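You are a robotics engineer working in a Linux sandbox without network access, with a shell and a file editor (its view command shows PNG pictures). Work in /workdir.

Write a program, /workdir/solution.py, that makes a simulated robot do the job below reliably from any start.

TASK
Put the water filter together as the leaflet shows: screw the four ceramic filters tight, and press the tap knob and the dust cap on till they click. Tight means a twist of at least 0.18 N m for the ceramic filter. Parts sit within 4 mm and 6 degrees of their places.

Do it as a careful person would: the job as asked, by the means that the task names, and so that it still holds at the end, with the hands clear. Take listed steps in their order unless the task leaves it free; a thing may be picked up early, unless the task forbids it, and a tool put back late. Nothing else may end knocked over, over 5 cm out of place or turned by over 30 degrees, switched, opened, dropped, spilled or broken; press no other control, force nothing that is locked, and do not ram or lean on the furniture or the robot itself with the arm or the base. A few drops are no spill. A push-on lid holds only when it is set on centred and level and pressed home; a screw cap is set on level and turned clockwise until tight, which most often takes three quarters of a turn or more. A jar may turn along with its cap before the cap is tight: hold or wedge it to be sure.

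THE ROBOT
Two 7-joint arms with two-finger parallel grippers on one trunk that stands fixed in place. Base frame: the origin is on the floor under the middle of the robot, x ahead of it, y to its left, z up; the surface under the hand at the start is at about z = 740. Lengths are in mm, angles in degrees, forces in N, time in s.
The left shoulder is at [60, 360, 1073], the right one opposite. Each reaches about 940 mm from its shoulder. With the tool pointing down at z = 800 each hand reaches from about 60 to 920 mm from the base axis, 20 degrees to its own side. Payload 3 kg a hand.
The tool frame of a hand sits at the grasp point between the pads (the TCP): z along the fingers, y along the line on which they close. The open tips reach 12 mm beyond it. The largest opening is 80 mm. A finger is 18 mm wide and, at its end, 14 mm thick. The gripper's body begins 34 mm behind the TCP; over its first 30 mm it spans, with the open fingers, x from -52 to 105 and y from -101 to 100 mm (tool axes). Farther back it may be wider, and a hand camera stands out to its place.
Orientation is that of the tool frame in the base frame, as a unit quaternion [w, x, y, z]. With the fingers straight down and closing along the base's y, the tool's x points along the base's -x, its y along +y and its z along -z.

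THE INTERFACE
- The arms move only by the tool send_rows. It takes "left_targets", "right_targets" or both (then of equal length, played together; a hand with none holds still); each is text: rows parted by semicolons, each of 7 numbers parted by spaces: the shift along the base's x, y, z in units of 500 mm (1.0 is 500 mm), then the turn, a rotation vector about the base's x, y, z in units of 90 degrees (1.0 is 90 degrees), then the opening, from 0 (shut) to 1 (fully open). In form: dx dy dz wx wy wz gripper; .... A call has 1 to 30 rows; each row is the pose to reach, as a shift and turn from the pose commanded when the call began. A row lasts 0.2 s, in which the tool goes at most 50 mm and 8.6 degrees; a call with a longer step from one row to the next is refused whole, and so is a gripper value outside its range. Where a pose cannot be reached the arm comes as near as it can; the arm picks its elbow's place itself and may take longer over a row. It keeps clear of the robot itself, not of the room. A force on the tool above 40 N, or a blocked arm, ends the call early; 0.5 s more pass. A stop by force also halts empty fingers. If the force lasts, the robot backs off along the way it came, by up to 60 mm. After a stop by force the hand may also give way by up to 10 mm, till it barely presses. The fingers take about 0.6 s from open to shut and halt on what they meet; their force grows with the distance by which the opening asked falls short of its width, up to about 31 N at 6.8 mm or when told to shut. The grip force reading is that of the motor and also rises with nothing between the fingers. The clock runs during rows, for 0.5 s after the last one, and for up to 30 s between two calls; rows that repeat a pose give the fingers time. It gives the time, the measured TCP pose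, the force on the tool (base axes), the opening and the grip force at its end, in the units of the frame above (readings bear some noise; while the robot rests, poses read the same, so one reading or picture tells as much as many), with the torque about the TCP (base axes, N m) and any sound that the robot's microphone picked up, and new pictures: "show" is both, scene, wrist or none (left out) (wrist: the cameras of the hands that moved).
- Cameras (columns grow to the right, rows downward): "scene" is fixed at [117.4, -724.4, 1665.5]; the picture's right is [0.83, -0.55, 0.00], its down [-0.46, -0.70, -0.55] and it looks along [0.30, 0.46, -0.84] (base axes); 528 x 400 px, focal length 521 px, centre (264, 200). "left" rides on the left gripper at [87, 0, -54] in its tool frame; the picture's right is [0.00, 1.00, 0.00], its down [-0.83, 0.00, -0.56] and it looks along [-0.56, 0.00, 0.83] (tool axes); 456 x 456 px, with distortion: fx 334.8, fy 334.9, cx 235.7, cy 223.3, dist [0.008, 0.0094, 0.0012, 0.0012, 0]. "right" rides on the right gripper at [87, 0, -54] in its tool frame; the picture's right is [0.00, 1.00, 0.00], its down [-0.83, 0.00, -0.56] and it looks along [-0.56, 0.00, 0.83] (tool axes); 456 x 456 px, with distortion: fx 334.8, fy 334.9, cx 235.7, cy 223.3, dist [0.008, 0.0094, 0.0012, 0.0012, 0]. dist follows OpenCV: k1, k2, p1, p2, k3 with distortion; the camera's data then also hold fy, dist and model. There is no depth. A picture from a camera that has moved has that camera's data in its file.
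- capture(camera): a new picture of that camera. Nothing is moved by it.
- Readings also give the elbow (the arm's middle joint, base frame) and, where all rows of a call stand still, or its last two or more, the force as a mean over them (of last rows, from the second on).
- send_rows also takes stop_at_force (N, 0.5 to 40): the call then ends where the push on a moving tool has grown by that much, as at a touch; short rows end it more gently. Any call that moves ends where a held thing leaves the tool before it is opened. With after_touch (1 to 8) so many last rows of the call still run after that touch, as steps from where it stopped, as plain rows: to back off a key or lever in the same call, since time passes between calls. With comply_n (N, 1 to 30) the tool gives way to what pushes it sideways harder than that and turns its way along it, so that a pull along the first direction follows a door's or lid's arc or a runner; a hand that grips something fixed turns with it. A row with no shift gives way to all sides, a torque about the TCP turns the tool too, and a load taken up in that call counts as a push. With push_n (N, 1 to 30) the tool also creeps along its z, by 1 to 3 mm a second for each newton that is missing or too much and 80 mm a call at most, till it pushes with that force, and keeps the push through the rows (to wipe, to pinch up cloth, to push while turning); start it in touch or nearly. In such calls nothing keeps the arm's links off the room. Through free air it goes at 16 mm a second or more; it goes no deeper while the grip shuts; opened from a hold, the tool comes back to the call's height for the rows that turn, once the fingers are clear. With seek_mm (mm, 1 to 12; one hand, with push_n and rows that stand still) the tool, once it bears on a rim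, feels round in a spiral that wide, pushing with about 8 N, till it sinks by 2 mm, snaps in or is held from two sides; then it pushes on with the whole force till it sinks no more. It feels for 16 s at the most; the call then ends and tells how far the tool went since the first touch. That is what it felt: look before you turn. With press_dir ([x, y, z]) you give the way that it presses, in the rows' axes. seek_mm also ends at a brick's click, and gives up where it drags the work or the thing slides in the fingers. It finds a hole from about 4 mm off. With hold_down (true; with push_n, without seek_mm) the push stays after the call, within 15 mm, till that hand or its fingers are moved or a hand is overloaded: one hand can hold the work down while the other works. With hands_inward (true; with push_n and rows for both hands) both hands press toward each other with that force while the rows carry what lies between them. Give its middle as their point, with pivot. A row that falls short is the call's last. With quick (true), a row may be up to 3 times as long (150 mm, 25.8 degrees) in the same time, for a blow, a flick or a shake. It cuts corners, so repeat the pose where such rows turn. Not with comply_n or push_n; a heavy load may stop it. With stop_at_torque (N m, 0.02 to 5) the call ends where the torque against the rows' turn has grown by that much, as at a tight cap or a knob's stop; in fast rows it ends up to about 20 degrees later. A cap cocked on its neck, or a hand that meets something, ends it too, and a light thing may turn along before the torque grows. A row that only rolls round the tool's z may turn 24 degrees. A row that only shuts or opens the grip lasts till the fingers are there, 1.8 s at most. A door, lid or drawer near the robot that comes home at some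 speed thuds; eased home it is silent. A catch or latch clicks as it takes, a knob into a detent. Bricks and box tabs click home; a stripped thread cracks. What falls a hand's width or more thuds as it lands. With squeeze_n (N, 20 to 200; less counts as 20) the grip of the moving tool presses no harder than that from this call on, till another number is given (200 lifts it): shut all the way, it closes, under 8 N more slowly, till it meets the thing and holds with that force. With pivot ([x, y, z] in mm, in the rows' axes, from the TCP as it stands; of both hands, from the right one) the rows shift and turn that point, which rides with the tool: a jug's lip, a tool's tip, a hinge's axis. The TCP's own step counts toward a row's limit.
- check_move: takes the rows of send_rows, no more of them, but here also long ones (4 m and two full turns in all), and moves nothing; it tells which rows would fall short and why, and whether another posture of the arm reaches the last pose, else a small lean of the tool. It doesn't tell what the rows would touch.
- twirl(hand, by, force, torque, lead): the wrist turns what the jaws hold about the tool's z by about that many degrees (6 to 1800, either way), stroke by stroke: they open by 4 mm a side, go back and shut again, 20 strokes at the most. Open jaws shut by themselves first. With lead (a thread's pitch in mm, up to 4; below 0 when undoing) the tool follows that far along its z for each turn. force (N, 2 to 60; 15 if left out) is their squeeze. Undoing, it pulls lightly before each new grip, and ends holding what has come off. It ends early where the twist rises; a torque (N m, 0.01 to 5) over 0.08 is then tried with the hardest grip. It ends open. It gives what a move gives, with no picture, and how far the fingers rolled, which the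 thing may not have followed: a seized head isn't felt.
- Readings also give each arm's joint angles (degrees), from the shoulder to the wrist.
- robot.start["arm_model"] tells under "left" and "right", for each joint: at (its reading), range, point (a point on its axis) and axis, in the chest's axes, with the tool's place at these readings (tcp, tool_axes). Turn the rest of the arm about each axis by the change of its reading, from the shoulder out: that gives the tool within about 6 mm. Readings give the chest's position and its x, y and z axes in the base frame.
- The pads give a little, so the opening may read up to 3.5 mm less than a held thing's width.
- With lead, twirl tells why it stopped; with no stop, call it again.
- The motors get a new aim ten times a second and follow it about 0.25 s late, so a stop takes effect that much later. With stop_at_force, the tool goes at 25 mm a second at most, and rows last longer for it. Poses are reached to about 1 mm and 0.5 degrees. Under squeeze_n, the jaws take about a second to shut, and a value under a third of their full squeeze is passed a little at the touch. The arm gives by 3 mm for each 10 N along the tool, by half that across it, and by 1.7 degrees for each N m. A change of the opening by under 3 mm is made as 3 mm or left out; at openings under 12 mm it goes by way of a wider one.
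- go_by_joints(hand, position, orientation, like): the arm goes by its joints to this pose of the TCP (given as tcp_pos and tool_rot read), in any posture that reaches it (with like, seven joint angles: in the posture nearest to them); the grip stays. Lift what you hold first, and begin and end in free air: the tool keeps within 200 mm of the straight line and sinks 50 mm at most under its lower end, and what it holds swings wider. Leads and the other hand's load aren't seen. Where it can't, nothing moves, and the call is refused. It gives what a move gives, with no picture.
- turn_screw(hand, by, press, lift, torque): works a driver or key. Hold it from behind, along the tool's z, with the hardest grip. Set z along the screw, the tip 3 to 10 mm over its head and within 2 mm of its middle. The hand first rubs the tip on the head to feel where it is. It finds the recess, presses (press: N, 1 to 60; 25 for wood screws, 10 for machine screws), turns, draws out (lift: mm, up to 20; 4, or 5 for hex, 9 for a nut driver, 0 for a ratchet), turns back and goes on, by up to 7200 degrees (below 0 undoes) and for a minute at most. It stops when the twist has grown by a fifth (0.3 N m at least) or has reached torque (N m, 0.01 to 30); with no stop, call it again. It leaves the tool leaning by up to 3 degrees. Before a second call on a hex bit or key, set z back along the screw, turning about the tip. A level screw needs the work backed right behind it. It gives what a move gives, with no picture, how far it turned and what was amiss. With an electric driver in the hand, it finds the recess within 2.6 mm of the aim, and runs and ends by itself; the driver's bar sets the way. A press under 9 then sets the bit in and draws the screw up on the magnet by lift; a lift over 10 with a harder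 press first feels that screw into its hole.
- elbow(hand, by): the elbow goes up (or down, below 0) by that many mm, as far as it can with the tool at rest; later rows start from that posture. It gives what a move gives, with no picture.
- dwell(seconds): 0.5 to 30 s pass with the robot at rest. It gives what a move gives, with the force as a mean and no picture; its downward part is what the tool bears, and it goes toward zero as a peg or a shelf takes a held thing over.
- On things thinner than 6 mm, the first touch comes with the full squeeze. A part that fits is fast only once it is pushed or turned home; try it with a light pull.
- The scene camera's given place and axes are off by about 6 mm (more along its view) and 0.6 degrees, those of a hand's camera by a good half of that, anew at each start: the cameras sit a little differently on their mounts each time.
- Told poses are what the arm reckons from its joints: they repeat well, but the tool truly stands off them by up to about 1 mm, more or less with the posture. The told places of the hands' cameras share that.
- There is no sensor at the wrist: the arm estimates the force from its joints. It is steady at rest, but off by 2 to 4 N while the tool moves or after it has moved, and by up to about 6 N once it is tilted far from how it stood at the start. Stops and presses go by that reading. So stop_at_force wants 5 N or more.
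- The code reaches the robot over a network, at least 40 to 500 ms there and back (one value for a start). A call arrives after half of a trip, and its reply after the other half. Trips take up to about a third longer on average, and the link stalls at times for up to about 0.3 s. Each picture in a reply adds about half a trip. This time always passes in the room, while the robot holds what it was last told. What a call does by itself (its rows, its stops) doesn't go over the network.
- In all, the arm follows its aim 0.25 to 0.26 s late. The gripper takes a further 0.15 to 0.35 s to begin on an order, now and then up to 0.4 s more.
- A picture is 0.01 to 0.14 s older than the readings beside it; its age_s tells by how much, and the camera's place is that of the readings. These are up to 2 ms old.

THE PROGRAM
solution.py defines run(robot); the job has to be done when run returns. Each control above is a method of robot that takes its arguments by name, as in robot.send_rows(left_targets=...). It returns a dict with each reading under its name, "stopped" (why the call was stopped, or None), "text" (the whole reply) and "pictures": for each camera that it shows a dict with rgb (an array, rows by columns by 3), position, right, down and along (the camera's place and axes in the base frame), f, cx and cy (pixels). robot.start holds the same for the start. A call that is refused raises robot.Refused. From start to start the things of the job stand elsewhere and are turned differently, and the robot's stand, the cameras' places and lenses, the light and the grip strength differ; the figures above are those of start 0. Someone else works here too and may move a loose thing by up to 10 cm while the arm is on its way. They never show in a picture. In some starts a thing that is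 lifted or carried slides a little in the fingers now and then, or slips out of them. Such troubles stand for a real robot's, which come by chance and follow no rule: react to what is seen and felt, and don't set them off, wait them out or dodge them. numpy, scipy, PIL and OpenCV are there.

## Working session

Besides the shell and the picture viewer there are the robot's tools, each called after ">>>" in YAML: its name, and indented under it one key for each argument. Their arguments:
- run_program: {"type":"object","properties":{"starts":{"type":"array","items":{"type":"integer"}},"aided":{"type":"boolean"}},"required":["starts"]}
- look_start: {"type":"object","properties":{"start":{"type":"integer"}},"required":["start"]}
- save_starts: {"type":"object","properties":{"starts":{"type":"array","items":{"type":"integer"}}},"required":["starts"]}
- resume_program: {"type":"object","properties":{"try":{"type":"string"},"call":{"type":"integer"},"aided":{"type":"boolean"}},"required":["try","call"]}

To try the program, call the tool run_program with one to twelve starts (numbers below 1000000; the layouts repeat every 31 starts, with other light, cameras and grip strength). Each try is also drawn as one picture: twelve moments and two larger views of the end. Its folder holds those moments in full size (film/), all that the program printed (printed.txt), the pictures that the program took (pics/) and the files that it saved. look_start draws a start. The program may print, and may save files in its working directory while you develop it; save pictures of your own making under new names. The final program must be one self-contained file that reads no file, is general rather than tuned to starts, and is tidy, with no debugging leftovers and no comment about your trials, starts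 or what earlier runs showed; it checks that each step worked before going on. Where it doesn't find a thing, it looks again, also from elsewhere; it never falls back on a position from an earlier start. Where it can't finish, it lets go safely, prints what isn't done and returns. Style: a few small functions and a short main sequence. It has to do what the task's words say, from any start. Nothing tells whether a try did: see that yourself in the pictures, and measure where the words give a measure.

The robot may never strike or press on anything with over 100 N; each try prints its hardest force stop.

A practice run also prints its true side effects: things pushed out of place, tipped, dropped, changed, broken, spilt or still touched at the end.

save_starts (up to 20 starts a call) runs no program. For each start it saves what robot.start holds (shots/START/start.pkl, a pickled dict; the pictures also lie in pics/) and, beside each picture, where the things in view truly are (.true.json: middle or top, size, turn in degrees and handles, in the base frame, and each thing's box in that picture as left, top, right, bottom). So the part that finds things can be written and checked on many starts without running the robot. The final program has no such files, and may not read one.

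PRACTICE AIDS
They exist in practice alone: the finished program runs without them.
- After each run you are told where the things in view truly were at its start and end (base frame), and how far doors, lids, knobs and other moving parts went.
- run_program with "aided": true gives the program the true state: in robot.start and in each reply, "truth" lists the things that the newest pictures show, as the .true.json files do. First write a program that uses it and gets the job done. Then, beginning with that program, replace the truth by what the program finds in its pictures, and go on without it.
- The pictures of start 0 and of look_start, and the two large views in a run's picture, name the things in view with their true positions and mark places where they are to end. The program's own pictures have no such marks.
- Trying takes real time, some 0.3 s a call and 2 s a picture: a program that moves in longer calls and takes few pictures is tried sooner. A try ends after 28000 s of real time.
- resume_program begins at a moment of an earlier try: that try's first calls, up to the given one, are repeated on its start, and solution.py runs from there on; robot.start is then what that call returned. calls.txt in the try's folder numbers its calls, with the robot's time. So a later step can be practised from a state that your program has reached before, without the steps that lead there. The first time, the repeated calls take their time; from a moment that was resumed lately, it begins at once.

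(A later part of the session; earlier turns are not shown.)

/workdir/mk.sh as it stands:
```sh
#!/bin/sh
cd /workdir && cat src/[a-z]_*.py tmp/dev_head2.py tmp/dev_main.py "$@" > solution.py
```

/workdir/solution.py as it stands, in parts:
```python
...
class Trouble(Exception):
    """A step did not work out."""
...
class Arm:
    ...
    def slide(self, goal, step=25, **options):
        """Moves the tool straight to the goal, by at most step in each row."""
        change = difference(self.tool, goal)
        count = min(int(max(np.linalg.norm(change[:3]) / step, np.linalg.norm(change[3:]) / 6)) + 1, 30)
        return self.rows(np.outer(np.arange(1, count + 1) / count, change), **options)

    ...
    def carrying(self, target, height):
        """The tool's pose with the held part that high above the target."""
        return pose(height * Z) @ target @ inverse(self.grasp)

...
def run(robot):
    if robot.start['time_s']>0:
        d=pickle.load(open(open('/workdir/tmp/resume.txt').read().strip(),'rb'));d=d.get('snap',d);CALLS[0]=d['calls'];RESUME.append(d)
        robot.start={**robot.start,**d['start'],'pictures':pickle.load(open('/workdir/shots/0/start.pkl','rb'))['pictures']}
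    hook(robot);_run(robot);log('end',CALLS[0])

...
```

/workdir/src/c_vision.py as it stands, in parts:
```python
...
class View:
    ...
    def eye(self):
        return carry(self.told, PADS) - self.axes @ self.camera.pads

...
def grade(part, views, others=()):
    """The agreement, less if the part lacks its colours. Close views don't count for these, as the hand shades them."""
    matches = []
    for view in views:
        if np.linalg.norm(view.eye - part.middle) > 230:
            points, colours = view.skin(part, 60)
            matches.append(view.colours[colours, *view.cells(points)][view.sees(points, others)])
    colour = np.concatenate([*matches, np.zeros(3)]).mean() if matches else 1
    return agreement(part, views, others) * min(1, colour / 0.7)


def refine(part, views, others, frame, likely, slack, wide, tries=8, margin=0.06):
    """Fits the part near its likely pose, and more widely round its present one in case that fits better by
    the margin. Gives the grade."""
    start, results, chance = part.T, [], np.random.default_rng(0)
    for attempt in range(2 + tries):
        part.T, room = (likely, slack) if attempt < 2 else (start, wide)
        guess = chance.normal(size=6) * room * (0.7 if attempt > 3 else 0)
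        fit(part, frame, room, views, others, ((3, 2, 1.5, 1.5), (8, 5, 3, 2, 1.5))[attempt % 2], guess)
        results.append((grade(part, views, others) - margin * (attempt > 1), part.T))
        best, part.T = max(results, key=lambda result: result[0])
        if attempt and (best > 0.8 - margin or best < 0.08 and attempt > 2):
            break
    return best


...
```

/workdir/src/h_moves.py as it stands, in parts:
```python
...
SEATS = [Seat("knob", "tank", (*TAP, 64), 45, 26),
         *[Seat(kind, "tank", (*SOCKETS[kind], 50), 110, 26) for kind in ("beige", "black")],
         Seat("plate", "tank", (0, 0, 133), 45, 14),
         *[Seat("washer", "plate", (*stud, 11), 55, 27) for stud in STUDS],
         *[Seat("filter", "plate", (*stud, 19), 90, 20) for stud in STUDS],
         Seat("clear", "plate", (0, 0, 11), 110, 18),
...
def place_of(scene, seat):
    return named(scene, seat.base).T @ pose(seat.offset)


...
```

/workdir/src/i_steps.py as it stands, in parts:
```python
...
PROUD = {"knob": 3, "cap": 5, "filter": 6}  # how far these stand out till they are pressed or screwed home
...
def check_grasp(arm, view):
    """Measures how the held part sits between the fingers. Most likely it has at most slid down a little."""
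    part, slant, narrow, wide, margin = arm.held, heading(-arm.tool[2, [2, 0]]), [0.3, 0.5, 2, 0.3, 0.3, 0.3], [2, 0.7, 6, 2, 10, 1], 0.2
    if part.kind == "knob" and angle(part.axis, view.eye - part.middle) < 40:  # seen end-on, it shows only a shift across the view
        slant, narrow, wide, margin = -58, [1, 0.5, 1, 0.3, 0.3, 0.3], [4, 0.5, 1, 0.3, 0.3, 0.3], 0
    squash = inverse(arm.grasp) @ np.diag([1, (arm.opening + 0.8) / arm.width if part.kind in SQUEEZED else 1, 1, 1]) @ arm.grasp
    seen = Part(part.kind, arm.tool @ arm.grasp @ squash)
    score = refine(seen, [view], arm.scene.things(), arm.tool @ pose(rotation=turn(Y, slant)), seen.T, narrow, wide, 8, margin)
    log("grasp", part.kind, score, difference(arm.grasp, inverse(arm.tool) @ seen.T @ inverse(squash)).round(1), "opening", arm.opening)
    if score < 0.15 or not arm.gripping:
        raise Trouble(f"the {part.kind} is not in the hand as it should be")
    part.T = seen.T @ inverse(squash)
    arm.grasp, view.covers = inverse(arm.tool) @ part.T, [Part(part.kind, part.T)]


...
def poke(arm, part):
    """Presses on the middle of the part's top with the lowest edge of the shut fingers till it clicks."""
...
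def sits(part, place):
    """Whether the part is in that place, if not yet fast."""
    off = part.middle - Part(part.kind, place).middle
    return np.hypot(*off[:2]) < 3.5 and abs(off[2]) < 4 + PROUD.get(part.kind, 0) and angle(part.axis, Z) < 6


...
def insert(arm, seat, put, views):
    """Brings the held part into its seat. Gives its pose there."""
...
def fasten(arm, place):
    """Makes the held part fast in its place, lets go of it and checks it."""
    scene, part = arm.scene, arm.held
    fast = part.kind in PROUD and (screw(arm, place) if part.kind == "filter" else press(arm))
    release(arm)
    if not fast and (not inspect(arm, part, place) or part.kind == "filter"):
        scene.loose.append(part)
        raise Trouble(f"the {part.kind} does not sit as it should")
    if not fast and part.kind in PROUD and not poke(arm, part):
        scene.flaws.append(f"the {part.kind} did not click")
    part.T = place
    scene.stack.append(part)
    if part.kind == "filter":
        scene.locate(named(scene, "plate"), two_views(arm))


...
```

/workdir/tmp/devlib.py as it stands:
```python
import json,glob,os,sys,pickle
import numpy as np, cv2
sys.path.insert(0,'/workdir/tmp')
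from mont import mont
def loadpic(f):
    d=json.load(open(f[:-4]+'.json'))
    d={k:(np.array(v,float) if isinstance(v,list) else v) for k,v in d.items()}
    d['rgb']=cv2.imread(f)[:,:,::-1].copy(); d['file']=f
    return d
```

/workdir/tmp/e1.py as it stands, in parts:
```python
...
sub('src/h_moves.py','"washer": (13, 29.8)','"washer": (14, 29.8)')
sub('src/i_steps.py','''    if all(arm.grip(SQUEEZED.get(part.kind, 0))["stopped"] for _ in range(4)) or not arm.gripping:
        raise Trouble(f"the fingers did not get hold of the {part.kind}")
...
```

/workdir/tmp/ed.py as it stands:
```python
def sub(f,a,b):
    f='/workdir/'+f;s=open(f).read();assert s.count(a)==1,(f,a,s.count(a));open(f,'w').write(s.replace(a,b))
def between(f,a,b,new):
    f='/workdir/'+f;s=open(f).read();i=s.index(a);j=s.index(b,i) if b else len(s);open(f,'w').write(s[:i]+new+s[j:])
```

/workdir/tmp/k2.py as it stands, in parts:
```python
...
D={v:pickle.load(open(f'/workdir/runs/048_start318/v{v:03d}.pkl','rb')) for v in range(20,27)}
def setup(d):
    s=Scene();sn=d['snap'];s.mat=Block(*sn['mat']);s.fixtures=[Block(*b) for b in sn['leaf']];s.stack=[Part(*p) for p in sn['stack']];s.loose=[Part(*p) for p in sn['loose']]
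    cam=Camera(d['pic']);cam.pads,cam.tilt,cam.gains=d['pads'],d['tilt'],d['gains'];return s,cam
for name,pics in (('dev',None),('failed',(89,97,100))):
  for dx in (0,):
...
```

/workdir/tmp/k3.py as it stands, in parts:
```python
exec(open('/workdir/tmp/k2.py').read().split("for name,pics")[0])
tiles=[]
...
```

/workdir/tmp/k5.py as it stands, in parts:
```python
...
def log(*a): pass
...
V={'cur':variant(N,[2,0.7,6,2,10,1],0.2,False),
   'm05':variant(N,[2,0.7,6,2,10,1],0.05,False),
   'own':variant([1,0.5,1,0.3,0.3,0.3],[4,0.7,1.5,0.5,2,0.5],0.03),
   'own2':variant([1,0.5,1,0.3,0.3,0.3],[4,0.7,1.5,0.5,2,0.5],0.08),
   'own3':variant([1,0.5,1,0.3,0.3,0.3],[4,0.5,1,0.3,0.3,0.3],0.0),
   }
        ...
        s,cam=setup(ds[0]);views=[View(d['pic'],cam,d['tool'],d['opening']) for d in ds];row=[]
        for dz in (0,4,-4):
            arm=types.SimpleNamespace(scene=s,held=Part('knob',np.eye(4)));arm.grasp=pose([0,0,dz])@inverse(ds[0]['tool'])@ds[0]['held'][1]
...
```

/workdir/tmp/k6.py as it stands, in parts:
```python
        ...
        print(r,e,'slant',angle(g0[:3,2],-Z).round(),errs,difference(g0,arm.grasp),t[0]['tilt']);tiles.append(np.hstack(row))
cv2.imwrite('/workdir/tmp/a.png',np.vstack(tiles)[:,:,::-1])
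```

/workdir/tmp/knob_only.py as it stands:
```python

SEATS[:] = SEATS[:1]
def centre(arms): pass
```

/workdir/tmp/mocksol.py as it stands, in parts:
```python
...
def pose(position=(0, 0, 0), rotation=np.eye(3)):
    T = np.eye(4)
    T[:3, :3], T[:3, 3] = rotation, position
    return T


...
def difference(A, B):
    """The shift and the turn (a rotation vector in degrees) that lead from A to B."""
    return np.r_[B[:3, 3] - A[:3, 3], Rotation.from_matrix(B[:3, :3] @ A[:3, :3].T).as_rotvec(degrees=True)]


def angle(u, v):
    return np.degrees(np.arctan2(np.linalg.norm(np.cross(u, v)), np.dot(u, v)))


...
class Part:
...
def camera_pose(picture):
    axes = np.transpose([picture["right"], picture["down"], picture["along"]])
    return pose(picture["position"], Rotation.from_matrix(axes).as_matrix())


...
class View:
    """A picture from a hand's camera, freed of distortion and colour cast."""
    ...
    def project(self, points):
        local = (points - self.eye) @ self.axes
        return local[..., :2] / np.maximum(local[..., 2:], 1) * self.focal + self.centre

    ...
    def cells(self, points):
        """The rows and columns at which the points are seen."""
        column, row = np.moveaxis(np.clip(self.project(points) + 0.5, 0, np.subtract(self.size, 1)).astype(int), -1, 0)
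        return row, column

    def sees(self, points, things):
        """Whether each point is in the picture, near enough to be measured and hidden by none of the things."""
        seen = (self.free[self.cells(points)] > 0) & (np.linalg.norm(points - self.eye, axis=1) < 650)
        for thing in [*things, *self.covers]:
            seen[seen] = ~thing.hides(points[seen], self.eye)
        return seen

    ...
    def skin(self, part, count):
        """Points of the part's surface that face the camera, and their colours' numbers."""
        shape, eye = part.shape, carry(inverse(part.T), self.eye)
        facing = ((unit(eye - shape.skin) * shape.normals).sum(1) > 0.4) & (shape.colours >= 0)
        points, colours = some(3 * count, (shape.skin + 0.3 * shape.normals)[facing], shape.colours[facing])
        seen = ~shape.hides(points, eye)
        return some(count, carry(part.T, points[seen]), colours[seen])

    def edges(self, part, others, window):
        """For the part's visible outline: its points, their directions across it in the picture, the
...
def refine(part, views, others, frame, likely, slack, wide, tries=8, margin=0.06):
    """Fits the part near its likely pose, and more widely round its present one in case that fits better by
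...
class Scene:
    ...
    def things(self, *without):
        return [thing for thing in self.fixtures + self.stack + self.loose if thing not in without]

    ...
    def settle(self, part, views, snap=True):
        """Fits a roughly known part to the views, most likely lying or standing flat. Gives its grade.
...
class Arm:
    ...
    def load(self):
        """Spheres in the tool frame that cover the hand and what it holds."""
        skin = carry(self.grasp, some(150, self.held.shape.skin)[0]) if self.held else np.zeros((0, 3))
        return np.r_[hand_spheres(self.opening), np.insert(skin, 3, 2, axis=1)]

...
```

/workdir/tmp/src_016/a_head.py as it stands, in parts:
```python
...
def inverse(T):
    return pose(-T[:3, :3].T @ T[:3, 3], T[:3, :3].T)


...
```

```bash
cd /workdir; export OMP_NUM_THREADS=1 OPENBLAS_NUM_THREADS=1; grep -n "ASIDE =" src/*.py; cat > tmp/k7.py <<'EOF'
exec(open('/workdir/tmp/k2.py').read().split("for name,pics")[0])
d=D[26];s,cam=setup(d);views=[]
for n in (111,113):
    p=loadpic(f'/workdir/runs/044_start318/pics/{n:03d}_left.png')
    tool=camera_pose(p)@inverse(camera_pose(d['pic']))@d['tool'];views.append(View(p,cam,tool,34.6))
place=place_of(s,SEATS[0]);print(place[:3,3])
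for dz in (0,5,9):
    part=Part('knob',pose(dz*Z)@place)
    score = refine(part, views, s.things(part), pose(part.middle), place, [1.5, 1.5, 0.3, 0.1, 0.1, 2], [3, 3, 6, 8, 8, 3])
    print(score,difference(place,part.T),part.middle-Part('knob',place).middle,angle(part.axis,Z),sits(part,place))
row=[]
for view in views:
    c=view.project(part.middle).astype(int);pts,across,off,w,st=view.edges(part,s.things(part),1.5)
    im=cv2.resize(np.uint8((view.image[c[1]-70:c[1]+70,c[0]-70:c[0]+70]*1.2).clip(0,255)),None,fx=4,fy=4,interpolation=cv2.INTER_CUBIC)
    for q,o,ww,ss in zip(view.project(pts),off,w,st):
        cv2.circle(im,(int((q[0]-c[0]+70.5)*4),int((q[1]-c[1]+70.5)*4)),2 if ww>.5 else 1,(0,255,0) if ss*np.exp(-o*o)>.4 else (255,255,0),-1)
    row.append(im)
cv2.imwrite('/workdir/tmp/a.png',np.hstack(row)[:,:,::-1])
EOF
python tmp/k7.py
```

```text
src/g_survey.py:4:ASIDE = (0, 25, -25, 45, -45, 10, -10, 35)  # each new attempt at a step looks from another direction
[485.5   80.47 813.12]
0.4947398835948873 [ 1.1   0.1   0.01  0.    0.   -0.  ] [1.1  0.1  0.01] 0.05633857320552155 True
0.49423373850206215 [ 1.1   0.1   0.01  0.    0.   -0.  ] [1.1  0.1  0.01] 0.05605636193039743 True
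0.4946567354848059 [ 1.09  0.1   0.01  0.    0.   -0.  ] [1.09 0.1  0.01] 0.055636848864831064 True
```

View /workdir/tmp/a.png

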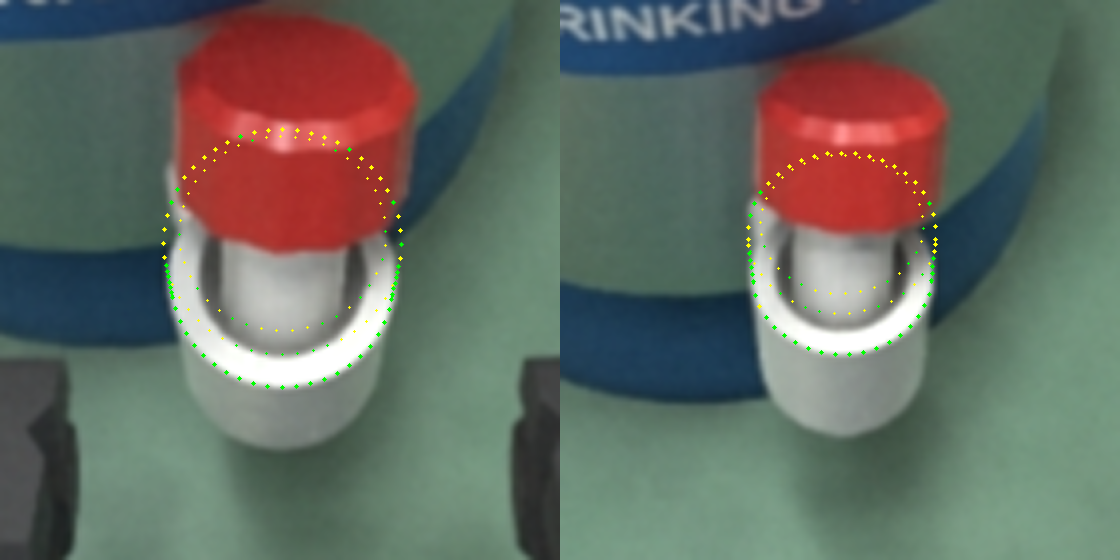

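```bash
cd /workdir; export OMP_NUM_THREADS=1 OPENBLAS_NUM_THREADS=1; cat > tmp/k8.py <<'EOF'
exec(open('/workdir/tmp/k5.py').read().split("if __name__")[0])
import re,os
def colour(part,views,others):
    m=[]
    for view in views:
        points, colours = view.skin(part, 60)
        m.append(view.colours[colours, *view.cells(points)][view.sees(points, others)])
    return np.concatenate([*m, np.zeros(3)]).mean()
res={'look':[],'grasp':[],'inspect':[]}
for f in sorted(glob.glob('/workdir/runs/0[2-4]*/log.txt')):
    r=os.path.dirname(f)
    for l in open(f):
        m=re.match(r'(?:v\d+)*v(\d+)\s+\d+ (look|grasp|inspect) knob ([\d.]+)',l)
        if not m or not os.path.exists(f'{r}/v{int(m.group(1)):03d}.pkl'): continue
        d=pickle.load(open(f'{r}/v{int(m.group(1)):03d}.pkl','rb'))
        t=[t for t in d.get('truth') or [] if 'knob' in t['name']]
        if 'pads' not in d or 'snap' not in d or not t: continue
        s,cam=setup(d);view=View(d['pic'],cam,d['tool'],d['opening'])
        if m.group(2)=='look':
            ks=[p for p in s.loose if p.kind=='knob']
            if not ks or np.linalg.norm(ks[0].middle-t[0]['centre'])>6: continue
            part=ks[0];s.settle(part,[view],snap=False)
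        elif m.group(2)=='grasp':
            arm=types.SimpleNamespace(scene=s,held=Part('knob',d['held'][1]),tool=d['tool'],grasp=inverse(d['tool'])@d['held'][1]);V['los'](arm,view);view.covers=[];part=arm.held
        else:
            part=Part('knob',place_of(s,SEATS[0]));place=part.T
            refine(part, [view], s.things(part), pose(part.middle), place, [1.5, 1.5, 0.3, 0.1, 0.1, 2], [3, 3, 6, 8, 8, 3],2)
        res[m.group(2)].append(round(float(colour(part,[view],s.things(part))),2))
for k,v in res.items(): print(k,len(v),sorted(v)[:20],np.median(v))
EOF
python tmp/k8.py
```

```text
look 224 [0.56, 0.56, 0.57, 0.57, 0.64, 0.67, 0.67, 0.67, 0.67, 0.68, 0.68, 0.69, 0.7, 0.7, 0.7, 0.7, 0.71, 0.72, 0.72, 0.73] 0.88
grasp 223 [0.34, 0.37, 0.4, 0.42, 0.42, 0.42, 0.44, 0.45, 0.45, 0.45, 0.46, 0.46, 0.46, 0.47, 0.47, 0.48, 0.48, 0.48, 0.48, 0.49] 0.75
inspect 20 [0.0, 0.01, 0.77, 0.84, 0.87, 0.87, 0.88, 0.88, 0.88, 0.89, 0.89, 0.89, 0.89, 0.92, 0.92, 0.92, 0.93, 0.93, 0.93, 0.93] 0.89
```

```bash
cd /workdir; export OMP_NUM_THREADS=1 OPENBLAS_NUM_THREADS=1; grep "inspect knob" runs/0[2-4]*/log.txt | cut -c1-130; python - <<'EOF'
import sys; sys.path.insert(0,'/workdir/tmp')
from ed import sub
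sub('src/c_vision.py','''    """The agreement, less if the part lacks its colours. Close views don't count for these, as the hand shades them."""
    matches = []
    for view in views:
        if np.linalg.norm(view.eye - part.middle) > 230:''','''    """The agreement, less if the part lacks its colours. Close views don't count for these, as the hand shades them;
    only the knob's red stands a little shade."""
    matches = []
    for view in views:
        if np.linalg.norm(view.eye - part.middle) > (130 if part.kind == "knob" else 230):''')
EOF
python tmp/k7.py
```

```text
runs/022_start67/log.txt:v25v26 101 inspect knob 0.64 [ 0.8  2.8  2.4 -1.   2.1 -0.1]
runs/027_start67/log.txt:v5v6  10 inspect knob 0.62 [-1.4  0.4  2.2  1.3  1.1 -0.2]
runs/028_start60/log.txt:v25v26  97 inspect knob 0.56 [ 2.7  0.6  1.7 -0.3 -6.1 -0.3]
runs/028_start60/log.txt:v32v33 114 inspect knob 0.69 [  -1.1    0.1    1.5   -3.7    3.  -179.6]
runs/029_start105/log.txt:v34v35 125 inspect knob 0.68 [ 0.4 -0.1  1.9  1.1 -0.3 -0.2]
runs/029_start114/log.txt:v27v28 108 inspect knob 0.65 [-1.2  1.2  0.3  0.   0.  -0. ]
runs/029_start93/log.txt:v31v32 112 inspect knob 0.63 [ 1.5 -0.   2.7 -0.7 -1.4 -0.1]
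runs/031_start127/log.txt:v27v28 120 inspect knob 0.71 [-0.3 -0.1  1.5 -0.5  1.2  0.3]
runs/031_start135/log.txt:v31v32 133 inspect knob 0.63 [ 1.  -0.   2.6 -0.8 -2.3 -0.3]
runs/031_start137/log.txt:v35v36 135 inspect knob 0.69 [-1.3  0.6  0.  -0.  -0.  -0. ]
runs/033_start139/log.txt:v17v18  27 inspect knob 0.65 [ 0.8  0.5  0.  -0.   0.   0. ]
runs/035_start169/log.txt:v31v32 106 inspect knob 0.64 [ 0.7  0.9  0.2  0.   0.  -0. ]
runs/035_start170/log.txt:v31v32 104 inspect knob 0.12 [ 0.1 -0.3  0.   0.   0.  -0. ]
runs/035_start171/log.txt:v27v28 107 inspect knob 0.09 [ -1.4  -1.6 -17.6   0.5  -1.8  -0.1]
runs/035_start171/log.txt:v40v41 127 inspect knob 0.66 [ 0.8 -1.6  0.   0.   0.  -0. ]
runs/035_start175/log.txt:v27v28 109 inspect knob 0.66 [ 0.3  2.6  0.1 -0.   0.  -0. ]
runs/036_start208/log.txt:v52v53 164 inspect knob 0.66 [ 0.8  1.2  0.  -0.   0.   0. ]
runs/037_start239/log.txt:v35v36 160 inspect knob 0.71 [ 1.7 -1.   2.6 -1.8 -4.4  0.2]
runs/039_start275/log.txt:v27v28 143 inspect knob 0.67 [ 0.6  0.2  1.7 -0.2  0.5 -0.4]
runs/039_start276/log.txt:v27v28 149 inspect knob 0.6 [-0.   0.9  2.2  1.2  0.8 -0.3]
[485.5   80.47 813.12]
0.22265282086983887 [ 1.1   0.1   0.01  0.    0.   -0.  ] [1.1  0.1  0.01] 0.05633857320552155 True
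0.22242503524667853 [ 1.1   0.1   0.01  0.    0.   -0.  ] [1.1  0.1  0.01] 0.05605636193039743 True
0.22261540088031812 [ 1.09  0.1   0.01  0.    0.   -0.  ] [1.09 0.1  0.01] 0.055636848864831064 True
```

```bash
cd /workdir; export OMP_NUM_THREADS=1 OPENBLAS_NUM_THREADS=1; python - <<'EOF'
import sys,pickle; sys.path.insert(0,'/workdir/tmp')
from ed import sub
sub('src/i_steps.py','''    if not fast and part.kind in PROUD and not poke(arm, part):
        scene.flaws.append''','''    if not fast and part.kind in PROUD and not poke(arm, part):
        if scene.mishaps < 4:
            scene.loose.append(part)
            raise Trouble(f"the {part.kind} has not clicked yet")
        scene.flaws.append''')
import numpy as np
d=pickle.load(open('/workdir/runs/048_start318/v026.pkl','rb'));s=d['snap']
T=d['held'][1].copy();T[:3,3]=[485.5,80.5,820]
s['loose'].append(('knob',T));s['arms']['left']['held']=None;s['arms']['left']['asked']=34.6;s['calls']=93
pickle.dump(s,open('/workdir/tmp/state_318_93.pkl','wb'))
open('/workdir/tmp/resume.txt','w').write('/workdir/tmp/state_318_93.pkl')
EOF
cat > tmp/inj1.py <<'EOF'

_m2=mount;FIRST=[1]
def mount(arms,seat):
    if FIRST: FIRST.pop();raise Trouble("injected")
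    _m2(arms,seat)
EOF
./mk.sh tmp/knob_only.py tmp/inj1.py; python -m py_compile solution.py
```

```text
(no output)
```

>>> resume_program:
  try: "044_start318"
  call: 93
  aided: true

```text
start 318: the program ran to its end; ended at 282 s after 50 calls; force stops 0; side effects: none; picture: runs/049_start318/film.png
truly, at the start (base frame, mm): steel filter tank middle [481.0, 0.0, 819.0], turned 177.0 degrees; black cartridge middle [383.0, -174.0, 789.0], turned -157.0 degrees; beige cartridge middle [263.0, -4.0, 789.0], turned -130.0 degrees; blue filter plate middle [518.0, 210.0, 769.0], turned -90.0 degrees; red rubber washer middle [613.0, 86.0, 752.0], turned 90.0 degrees; red rubber washer middle [254.0, -315.0, 753.0], turned -113.0 degrees; red rubber washer middle [345.0, -252.0, 753.0], turned -4.0 degrees; red rubber washer middle [486.0, -289.0, 753.0], turned 12.0 degrees; clear upper tank middle [548.0, 415.0, 798.0], turned -114.0 degrees; blue filter lid middle [342.0, 310.0, 762.0], turned -90.0 degrees; white filler cup middle [374.0, 187.0, 762.0], turned 176.0 degrees; red tap knob middle [264.0, -94.0, 762.0], turned -21.0 degrees; ceramic filter middle [381.0, -317.0, 767.0], turned -81.0 degrees; ceramic filter middle [417.0, -443.0, 767.0], turned 5.0 degrees; ceramic filter middle [426.0, -234.0, 768.0], turned 177.0 degrees; ceramic filter middle [304.0, -376.0, 768.0], turned 97.0 degrees
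truly, at the end (base frame, mm): steel filter tank middle [482.0, 0.0, 819.0], turned 177.0 degrees; black cartridge middle [384.0, -174.0, 789.0], turned -157.0 degrees; beige cartridge middle [264.0, -4.0, 789.0], turned -130.0 degrees; blue filter plate middle [519.0, 210.0, 769.0], turned -90.0 degrees; red rubber washer middle [614.0, 87.0, 752.0], turned 90.0 degrees; red rubber washer middle [256.0, -316.0, 753.0], turned -113.0 degrees; red rubber washer middle [347.0, -252.0, 753.0], turned -4.0 degrees; red rubber washer middle [488.0, -289.0, 753.0], turned 12.0 degrees; clear upper tank middle [548.0, 415.0, 798.0], turned -113.0 degrees; blue filter lid middle [343.0, 310.0, 762.0], turned -90.0 degrees; white filler cup middle [375.0, 187.0, 762.0], turned 176.0 degrees; yellow felt plug middle [338.0, 521.0, 757.0], turned -77.0 degrees; red tap knob middle [487.0, 81.0, 831.0], turned 17.0 degrees; ceramic filter middle [383.0, -317.0, 768.0], turned -81.0 degrees; ceramic filter middle [419.0, -443.0, 767.0], turned 5.0 degrees; ceramic filter middle [427.0, -234.0, 768.0], turned 177.0 degrees
Trouble: injected
The water filter is put together.
```

```bash
cd /workdir; cut -c1-240 runs/049_start318/log.txt | tail -n +3
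```

```text
   0 TROUBLE injected
v0v1v2v3   3 base tank 0.66 [ 0.4 -0.4  0.1 -0.  -0.  -0.2]
   3 turn [ 0.  -0.   0.4  0.   0.   0.1]
  10 == ('knob', 'tank', (98, 0, 64)) wall 29 call 105
  18 plan knob [484.  74. 838.] 9.06 5.44 left 48.0 [ 35.  -3.   0. 151.  56.  14.  69.]
v4v5  20 base tank 0.61 [ 0.5  0.2  0.2  0.  -0.  -0. ]
  21 turn [ 0.1  0.  -0.   0.   0.   0. ]
v6  22 look knob 0.65 0.71 [ 0.7  2.8  1.5  2.  -0.   0.5]
v7  23 look knob 0.62 0.57 [-0.4 -1.5  2.2 -3.2 -0.3 -1. ]
  23 gripped 24.5 25.6 [-0.3 -0.  -0.2]
v8  23 grasp knob 0.59 [-0.4  0.1 -0.6 -0.  -0.   0. ] opening 24.5
  23      truth-est [-0.6  0.2  1.3] tilt 29 28
  23 put 1.55 True [487.  80. 813.] [ 22.  17.  -3. 128.  58.  61.  39.]
v9  25 grasp knob 0.59 [ 0.   0.  -0.1 -0.  -0.   0. ] opening 24.5
  25      truth-est [-0.2  0.7  1. ] tilt 1 0
  27 base tank 0.56 [-0.1 -0.2 -0.2 -0.  -0.  -0.1]
  28 turn [ 0.1  0.  -0.1 -0.   0.   0.1]
v10  28 grasp knob 0.6 [ 0.   0.  -0.1 -0.  -0.   0. ] opening 24.8
  28      truth-est [0.  0.6 0.7] tilt 1 0
  31 base tank 0.57 [ 0.   0.1  0.3 -0.  -0.  -0.1]
  32 turn [ 0.  -0.  -0.1 -0.   0.   0. ]
  32   call 130 send_rows {'stop_at_force': 10} | stopped in row 14 (left hand): the force on the tool changed by as much as was asked; the comma [] [-2.1, 1.0, 3.6] [489.2  84.  848.5]
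  32 down [ 0.5  0.2  2.5 -0.1 -0.1 -0.3] 3.6
  32   call 131 send_rows {'stop_at_force': 26} | stopped in row 12 (left hand): the force on the tool changed by as much as was asked; the comma [] [-2.1, 1.6, 3.6] [489.4  84.  848.5]
v11v12  33 inspect knob 0.71 [ 0.4 -0.1  0.   0.   0.   0. ]
  33   call 141 send_rows {'stop_at_force': 26} | stopped in row 15 (left hand): the force on the tool changed by as much as was asked; the comma ['heard: snap'] [0.5, 1.5, 5.4] [492.4  82.9 863.2]
  33 end 143
```

```bash
cd /workdir; cat > tmp/inj2.py <<'EOF'

_press,_lower=press,lower
def press(arm,forces=(26,)):
    if arm.scene.mishaps==0: log('press skipped',arm.clicked);return False
    return _press(arm,forces)
def lower(arm,target,deep):
    if arm.scene.mishaps==0 and arm.held.kind in('knob','cap'): arm.slide(arm.carrying(target,3),2,stop_at_force=6);return
    _lower(arm,target,deep)
EOF
./mk.sh tmp/knob_only.py tmp/inj2.py; python -m py_compile solution.py; grep "== " runs/039_start276/log.txt | tail -4; ls runs/039_start276/state_* | tail -30 | tr '\n' ' '
```

```text
 370 == ('cup', 'lid', (0, 0, 13)) wall 1921 call 715
 377 == ('plug', 'cup', (0, 0, 4)) wall 1954 call 741
 383 == ('cap', 'cup', (0, 0, 27)) wall 1985 call 766
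 390 == ('centre', 0) wall 2035 call 794
runs/039_start276/state_121.pkl runs/039_start276/state_146.pkl runs/039_start276/state_176.pkl runs/039_start276/state_203.pkl runs/039_start276/state_228.pkl runs/039_start276/state_252.pkl runs/039_start276/state_279.pkl runs/039_start276/state_365.pkl runs/039_start276/state_454.pkl runs/039_start276/state_52.pkl runs/039_start276/state_543.pkl runs/039_start276/state_656.pkl runs/039_start276/state_686.pkl runs/039_start276/state_715.pkl runs/039_start276/state_741.pkl runs/039_start276/state_766.pkl runs/039_start276/state_794.pkl runs/039_start276/state_95.pkl 
```

>>> run_program:
  starts: [318,276]
  aided: true

```text
start 318: the program ran to its end; ended at 172 s after 83 calls; force stops 0; side effects: none; picture: runs/050_start318/film.png
truly, at the start (base frame, mm): steel filter tank middle [481.0, 0.0, 819.0], turned 177.0 degrees; black cartridge middle [383.0, -174.0, 789.0], turned -157.0 degrees; beige cartridge middle [263.0, -4.0, 789.0], turned -130.0 degrees; blue filter plate middle [518.0, 210.0, 769.0], turned -90.0 degrees; red rubber washer middle [613.0, 86.0, 752.0], turned 90.0 degrees; red rubber washer middle [254.0, -315.0, 753.0], turned -113.0 degrees; red rubber washer middle [345.0, -252.0, 753.0], turned -4.0 degrees; red rubber washer middle [486.0, -289.0, 753.0], turned 12.0 degrees; clear upper tank middle [548.0, 415.0, 798.0], turned -114.0 degrees; blue filter lid middle [342.0, 310.0, 762.0], turned -90.0 degrees; white filler cup middle [374.0, 187.0, 762.0], turned 176.0 degrees; red tap knob middle [264.0, -94.0, 762.0], turned -21.0 degrees; ceramic filter middle [381.0, -317.0, 767.0], turned -81.0 degrees; ceramic filter middle [417.0, -443.0, 767.0],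 turned 5.0 degrees; ceramic filter middle [426.0, -234.0, 768.0], turned 177.0 degrees; ceramic filter middle [304.0, -376.0, 768.0], turned 97.0 degrees
truly, at the end (base frame, mm): steel filter tank middle [482.0, -1.0, 819.0], turned 177.0 degrees; black cartridge middle [384.0, -174.0, 789.0], turned -157.0 degrees; beige cartridge middle [264.0, -4.0, 789.0], turned -130.0 degrees; blue filter plate middle [518.0, 210.0, 769.0], turned -90.0 degrees; red rubber washer middle [255.0, -315.0, 753.0], turned -113.0 degrees; red rubber washer middle [346.0, -252.0, 753.0], turned -4.0 degrees; red rubber washer middle [487.0, -289.0, 753.0], turned 12.0 degrees; clear upper tank middle [548.0, 415.0, 798.0], turned -114.0 degrees; blue filter lid middle [342.0, 310.0, 762.0], turned -90.0 degrees; white filler cup middle [375.0, 187.0, 762.0], turned 176.0 degrees; yellow felt plug middle [338.0, 521.0, 757.0], turned -77.0 degrees; red tap knob middle [487.0, 80.0, 831.0], turned -25.0 degrees; ceramic filter middle [382.0, -317.0, 768.0], turned -81.0 degrees; ceramic filter middle [418.0, -443.0, 767.0], turned 5.0 degrees; ceramic filter middle [427.0, -234.0, 768.0], turned 177.0 degrees; ceramic filter middle [306.0, -377.0, 768.0], turned 97.0 degrees
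Trouble: the knob is not in the hand as it should be
The water filter is put together.

start 276: the program ran to its end; ended at 158 s after 71 calls; force stops 0; side effects: none; picture: runs/050_start276/film.png
truly, at the start (base frame, mm): steel filter tank middle [572.0, 120.0, 819.0], turned -90.0 degrees; black cartridge middle [565.0, -320.0, 789.0], turned -109.0 degrees; beige cartridge middle [467.0, -274.0, 789.0], turned -1.0 degrees; blue filter plate middle [740.0, 297.0, 767.0], turned 94.0 degrees; red rubber washer middle [529.0, 0.0, 753.0], turned -10.0 degrees; red rubber washer middle [576.0, -397.0, 744.0], turned -96.0 degrees; red rubber washer middle [459.0, -418.0, 744.0], turned 148.0 degrees; red rubber washer middle [621.0, -86.0, 753.0], turned -13.0 degrees; clear upper tank middle [701.0, 533.0, 796.0], turned 172.0 degrees; blue filter lid middle [442.0, 410.0, 762.0], turned -90.0 degrees; white filler cup middle [363.0, 103.0, 762.0], turned 105.0 degrees; yellow felt plug middle [492.0, 621.0, 757.0], turned -163.0 degrees; red tap knob middle [435.0, 95.0, 762.0], turned 58.0 degrees; ceramic filter middle [399.0, 175.0, 767.0], turned -29.0 degrees; ceramic filter middle [397.0, -245.0, 767.0], turned 62.0 degrees; ceramic filter middle [686.0, -41.0, 767.0], turned 158.0 degrees
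truly, at the end (base frame, mm): steel filter tank middle [572.0, 120.0, 819.0], turned -90.0 degrees; black cartridge middle [565.0, -320.0, 789.0], turned -109.0 degrees; beige cartridge middle [467.0, -274.0, 789.0], turned -1.0 degrees; blue filter plate middle [740.0, 297.0, 767.0], turned 94.0 degrees; red rubber washer middle [529.0, 0.0, 753.0], turned -10.0 degrees; red rubber washer middle [576.0, -397.0, 744.0], turned -96.0 degrees; red rubber washer middle [459.0, -418.0, 744.0], turned 148.0 degrees; red rubber washer middle [621.0, -86.0, 753.0], turned -13.0 degrees; clear upper tank middle [701.0, 533.0, 796.0], turned 172.0 degrees; blue filter lid middle [442.0, 410.0, 762.0], turned -90.0 degrees; white filler cup middle [363.0, 103.0, 762.0], turned 105.0 degrees; red tap knob middle [492.0, 120.0, 831.0], turned 153.0 degrees; ceramic filter middle [400.0, 174.0, 768.0], turned -29.0 degrees; ceramic filter middle [398.0, -243.0, 768.0], turned 62.0 degrees; ceramic filter middle [688.0, -42.0, 768.0], turned 158.0 degrees; ceramic filter middle [367.0, -318.0, 768.0], turned 141.0 degrees
Trouble: the knob has not clicked yet
The water filter is put together.
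```

```bash
cd /workdir; for s in 318 276; do cut -c1-240 runs/050_start$s/log.txt | tail -n +3; done
```

```text
   0 == ('knob', 'tank', (98, 0, 64)) wall 0 call 0
   3 plan knob [265. -94. 763.] 4.14 2.73 left 72.0 [  50.   21.   23.  128.  -39.   46. -184.]
v0v1   6 base tank 0.61 [ 0.8 -1.3  1.2  0.  -0.   0.3]
   7 turn [-0.   0.  -0.1  0.  -0.  -0. ]
v2   8 look knob 0.78 0.78 [-0.4  0.  -0.8  2.3 -0.9 -1.5]
v3   9 look knob 0.7 0.63 [-0.3 -0.4  0.6  0.  -0.   0.6]
   9 gripped 24.8 25.6 [0.6 0.  0.6]
v4   9 grasp knob 0.01 [ 0.5  0.   0.8 -0.   0.  -0. ] opening 24.8
   9 TROUBLE the knob is not in the hand as it should be
v5  11 grasp knob 0.22 [-1.9  0.3 -3.2 -0.  -0.  -0. ] opening 24.8
  11      truth-est [-0.4  0.6  3.6] tilt 90 90
  11   call 28 send_rows {'stop_at_force': 8} | stopped in row 12 (left hand): the force on the tool changed by as much as was asked; the comma [] [-1.4, -1.3, 0.2] [ 320.5 -101.   764.4]
  11 down [ 0.2  0.4  5.4 -0.1  0.  -0.1]
v6v7v8v9  16 base tank 0.72 [-0.3  1.  -0.3 -0.  -0.  -0.4]
  17 turn [0.  0.  0.5 0.  0.  0.1]
  21 == ('knob', 'tank', (98, 0, 64)) wall 65 call 44
  25 plan knob [325. -89. 762.] 6.59 4.84 left 72.0 [  37.   29.   28.  114.  -25.   57. -193.]
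v10v11  28 base tank 0.6 [ 1.  -1.7  0.   0.   0.   0.1]
  28 turn [ 0.  -0.  -0.2  0.  -0.   0. ]
v12  30 look knob 0.77 0.76 [ 0.  -1.   0.5  1.9 -0.1  0.8]
v13  30 look knob 0.7 0.61 [-0.  -0.2  0.3  0.  -0.  -0.2]
  30 gripped 24.5 25.6 [-0.4  0.   0.6]
v14  30 grasp knob 0.54 [-0.1  0.1 -0.2 -0.  -0.  -0. ] opening 24.5
  30      truth-est [-0.6 -0.4 -0.9] tilt 90 90
  31 put 2.19 True [486.  80. 813.] [  9.  31.   4. 117.  60.  85.  30.]
v15  33 grasp knob 0.48 [-0.5  0.  -0.1 -0.   0.   0. ] opening 24.5
  33      truth-est [-0.6  0.2 -1.3] tilt 0 0
  35 base tank 0.6 [ 0.1  0.1  0.1  0.  -0.  -0. ]
  36 turn [ 0.1 -0.  -0.1  0.  -0.   0. ]
v16  36 grasp knob 0.44 [-0.3  0.   0.2  0.   0.   0. ] opening 24.5
  36      truth-est [-0.2  0.5 -1.6] tilt 1 0
  39 base tank 0.61 [-0.   0.1  0.1  0.  -0.  -0. ]
  40 turn [ 0.1 -0.  -0.1 -0.  -0.   0. ]
  40   call 79 send_rows {'stop_at_force': 10} | stopped in row 14 (left hand): the force on the tool changed by as much as was asked; the comma [] [-1.0, 0.7, 5.4] [488.7  82.6 847.5]
  40 down [ 0.1 -0.2  3.8  0.1 -0.3 -0. ] 5.4
  40   call 80 send_rows {'stop_at_force': 26} | stopped in row 12 (left hand): the force on the tool changed by as much as was asked; the comma ['heard: snap'] [-0.9, 0.0, 6.0] [488.5  82.9 846.3]
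  40 end 83
   0 == ('knob', 'tank', (98, 0, 64)) wall 0 call 0
   3 plan knob [435.  94. 762.] 9.57 6.89 right 72.0 [ 27.  20.  21. 138.  -4.   6. -18.]
v0v1   7 base tank 0.62 [-0.2  0.2 -0.6 -0.   0.  -0. ]
   8 turn [-0.  -0.2  0.3  0.   0.  -0.1]
v2   9 look knob 0.66 0.72 [ 2.4  1.4 -1.9 -0.1  0.   0.1]
v3   9 look knob 0.67 0.6 [-0.2 -0.6  0.6  0.1 -0.  -0.1]
   9 gripped 24.7 25.6 [ 0.1 -0.   0.2]
v4  10 grasp knob 0.53 [-0.   0.1  0.  -0.  -0.  -0. ] opening 24.7
  10      truth-est [-0.4 -1.4  1.1] tilt 90 90
  10 put 2.66 True [492. 121. 811.] [ 65.  35.  -3. 110. -88.  67. -37.]
v5  11 grasp knob 0.49 [ 0.1 -0.1  0.1  0.  -0.   0. ] opening 24.7
  11      truth-est [-0.1 -0.3  1.8] tilt 1 0
  14 base tank 0.64 [-0.2 -0.   0.1 -0.   0.   0. ]
  14 turn [-0.  -0.2  0.4  0.   0.  -0.1]
v6  15 grasp knob 0.59 [-0.1  0.  -0.  -0.  -0.   0. ] opening 24.7
  15      truth-est [ 0.1 -0.8  1.8] tilt 0 0
  18 base tank 0.62 [ 0.2 -0.1 -0.1 -0.   0.   0.1]
  19 turn [-0.  -0.2  0.3  0.   0.  -0.1]
  19 press skipped False
v7v8  19 inspect knob 0.57 [-3.   0.6  4.7 -0.2  2.8 -0.1]
  19 press skipped False
  19 TROUBLE the knob has not clicked yet
v9v10v11v12  27 base tank 0.67 [ 0.6 -1.6  2.  -0.  -0.   0.2]
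  27 turn [-0.  -0.1  0.2  0.   0.  -0. ]
  31 == ('knob', 'tank', (98, 0, 64)) wall 83 call 53
  39 plan knob [492. 119. 832.] 7.23 2.31 right 48.0 [ 61.  27.   3. 112. -64.  57. -55.]
v13v14  42 base tank 0.57 [-0.7  1.9 -1.8 -0.   0.   0.1]
  43 turn [-0.  -0.2  0.3  0.  -0.   0.1]
v15  44 look knob 0.6 0.66 [-1.3  1.4 -0.7 -1.4  1.2 -0. ]
v16  44 look knob 0.57 0.58 [ 0.2  2.1 -0.7  4.2 -0.5 -0.1]
  44 gripped 24.8 25.6 [ 0.5 -0.   1. ]
  44   call 69 send_rows {'stop_at_force': 26} | stopped in row 14 (right hand): the force on the tool changed by as much as was asked; the comm ['heard: snap'] [0.0, 0.6, -0.7] [491.1 121.4 841.2]
  44 end 71
```

```bash
cd /workdir; export OMP_NUM_THREADS=1 OPENBLAS_NUM_THREADS=1; python - <<'EOF'
import sys; sys.path.insert(0,'/workdir/tmp')
from ed import sub
sub('src/c_vision.py','''tries=8, margin=0.06):
    """Fits the part near its likely pose, and more widely round its present one in case that fits better by
    the margin. Gives the grade."""''','''tries=8, margin=0.06, hopeless=0.08):
    """Fits the part near its likely pose, and more widely round its present one in case that fits better by
    the margin. A hopeless grade ends it early. Gives the grade."""''')
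sub('src/c_vision.py','best < 0.08 and attempt > 2','best < hopeless and attempt > 2')
sub('src/i_steps.py','narrow, wide, 8, margin)','narrow, wide, 10, margin, 0)')
import numpy as np
c=np.random.default_rng(0);print([round(c.normal(size=6)[0]*4*.7,1) for _ in range(12)][4:])
s=open('/workdir/tmp/k5.py').read().replace('(0,4,-4)','(0,6,-6)');open('/workdir/tmp/k5.py','w').write(s)
EOF
cat > tmp/k9.py <<'EOF'
exec(open('/workdir/tmp/k5.py').read().split("if __name__")[0])
def log(*a): print(*a)
ds=[pickle.load(open(f'/workdir/runs/050_start318/v{v:03d}.pkl','rb')) for v in (4,5)];row=[]
s,cam=setup(ds[0]);arm=types.SimpleNamespace(scene=s,held=Part('knob',np.eye(4)));arm.grasp=inverse(ds[0]['tool'])@ds[0]['held'][1]
for d in ds:
    view=View(d['pic'],cam,d['tool'],d['opening']);arm.tool=d['tool'];arm.held.T=arm.tool@arm.grasp;V['los'](arm,view);view.covers=[]
    print(arm.held.middle-[t for t in d['truth'] if 'knob' in t['name']][0]['centre'])
    pts,across,off,w,st=view.edges(arm.held,[],1.5)
    im=cv2.resize(np.uint8((view.image[295:455,160:320]*1.3).clip(0,255)),None,fx=3,fy=3,interpolation=cv2.INTER_CUBIC)
    for q,o,ww,ss in zip(view.project(pts),off,w,st):
        cv2.circle(im,(int((q[0]-160+.5)*3),int((q[1]-295+.5)*3)),1,(0,255,0) if ss*np.exp(-o*o)>.4 else (255,255,0),-1)
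    row.append(im)
cv2.imwrite('/workdir/tmp/a.png',np.hstack(row)[:,:,::-1])
EOF
python tmp/k9.py & python tmp/k5.py los; wait
```

```text
[np.float64(2.5), np.float64(-2.8), np.float64(-1.8), np.float64(3.8), np.float64(5.0), np.float64(-3.6), np.float64(-1.2), np.float64(4.4)]
grasp knob 0.14791373204575972 [-1.9  0.2 -3.1 -0.  -0.  -0. ] opening 25
[ 1.4 -1.7 -6.6]
grasp knob 0.22044762335325654 [-1.9  0.3 -3.2 -0.  -0.  -0. ] opening 25
[ 0.4 -0.6 -3.6]
los 53
 dz 0 lat med/max 0.8 [1.7 1.9 2.4 3.  3.2] n>2.5 2 z 1.1 [2.1 2.4 2.5 2.6] tilt [3.  4.  5.9] minscore [100. 100. 100.]
 dz 6 lat med/max 1.1 [ 3.   3.2  3.6  3.7 10.6] n>2.5 7 z 2.2 [5.3 5.6 5.7 6.4] tilt [3.  4.  5.5] minscore [100. 100. 100.]
 dz -6 lat med/max 1.2 [2.5 2.8 2.8 4.  4.6] n>2.5 4 z 1.2 [3.  3.1 3.2 3.7] tilt [4.4 5.9 8.5] minscore [100. 100. 100.]
```

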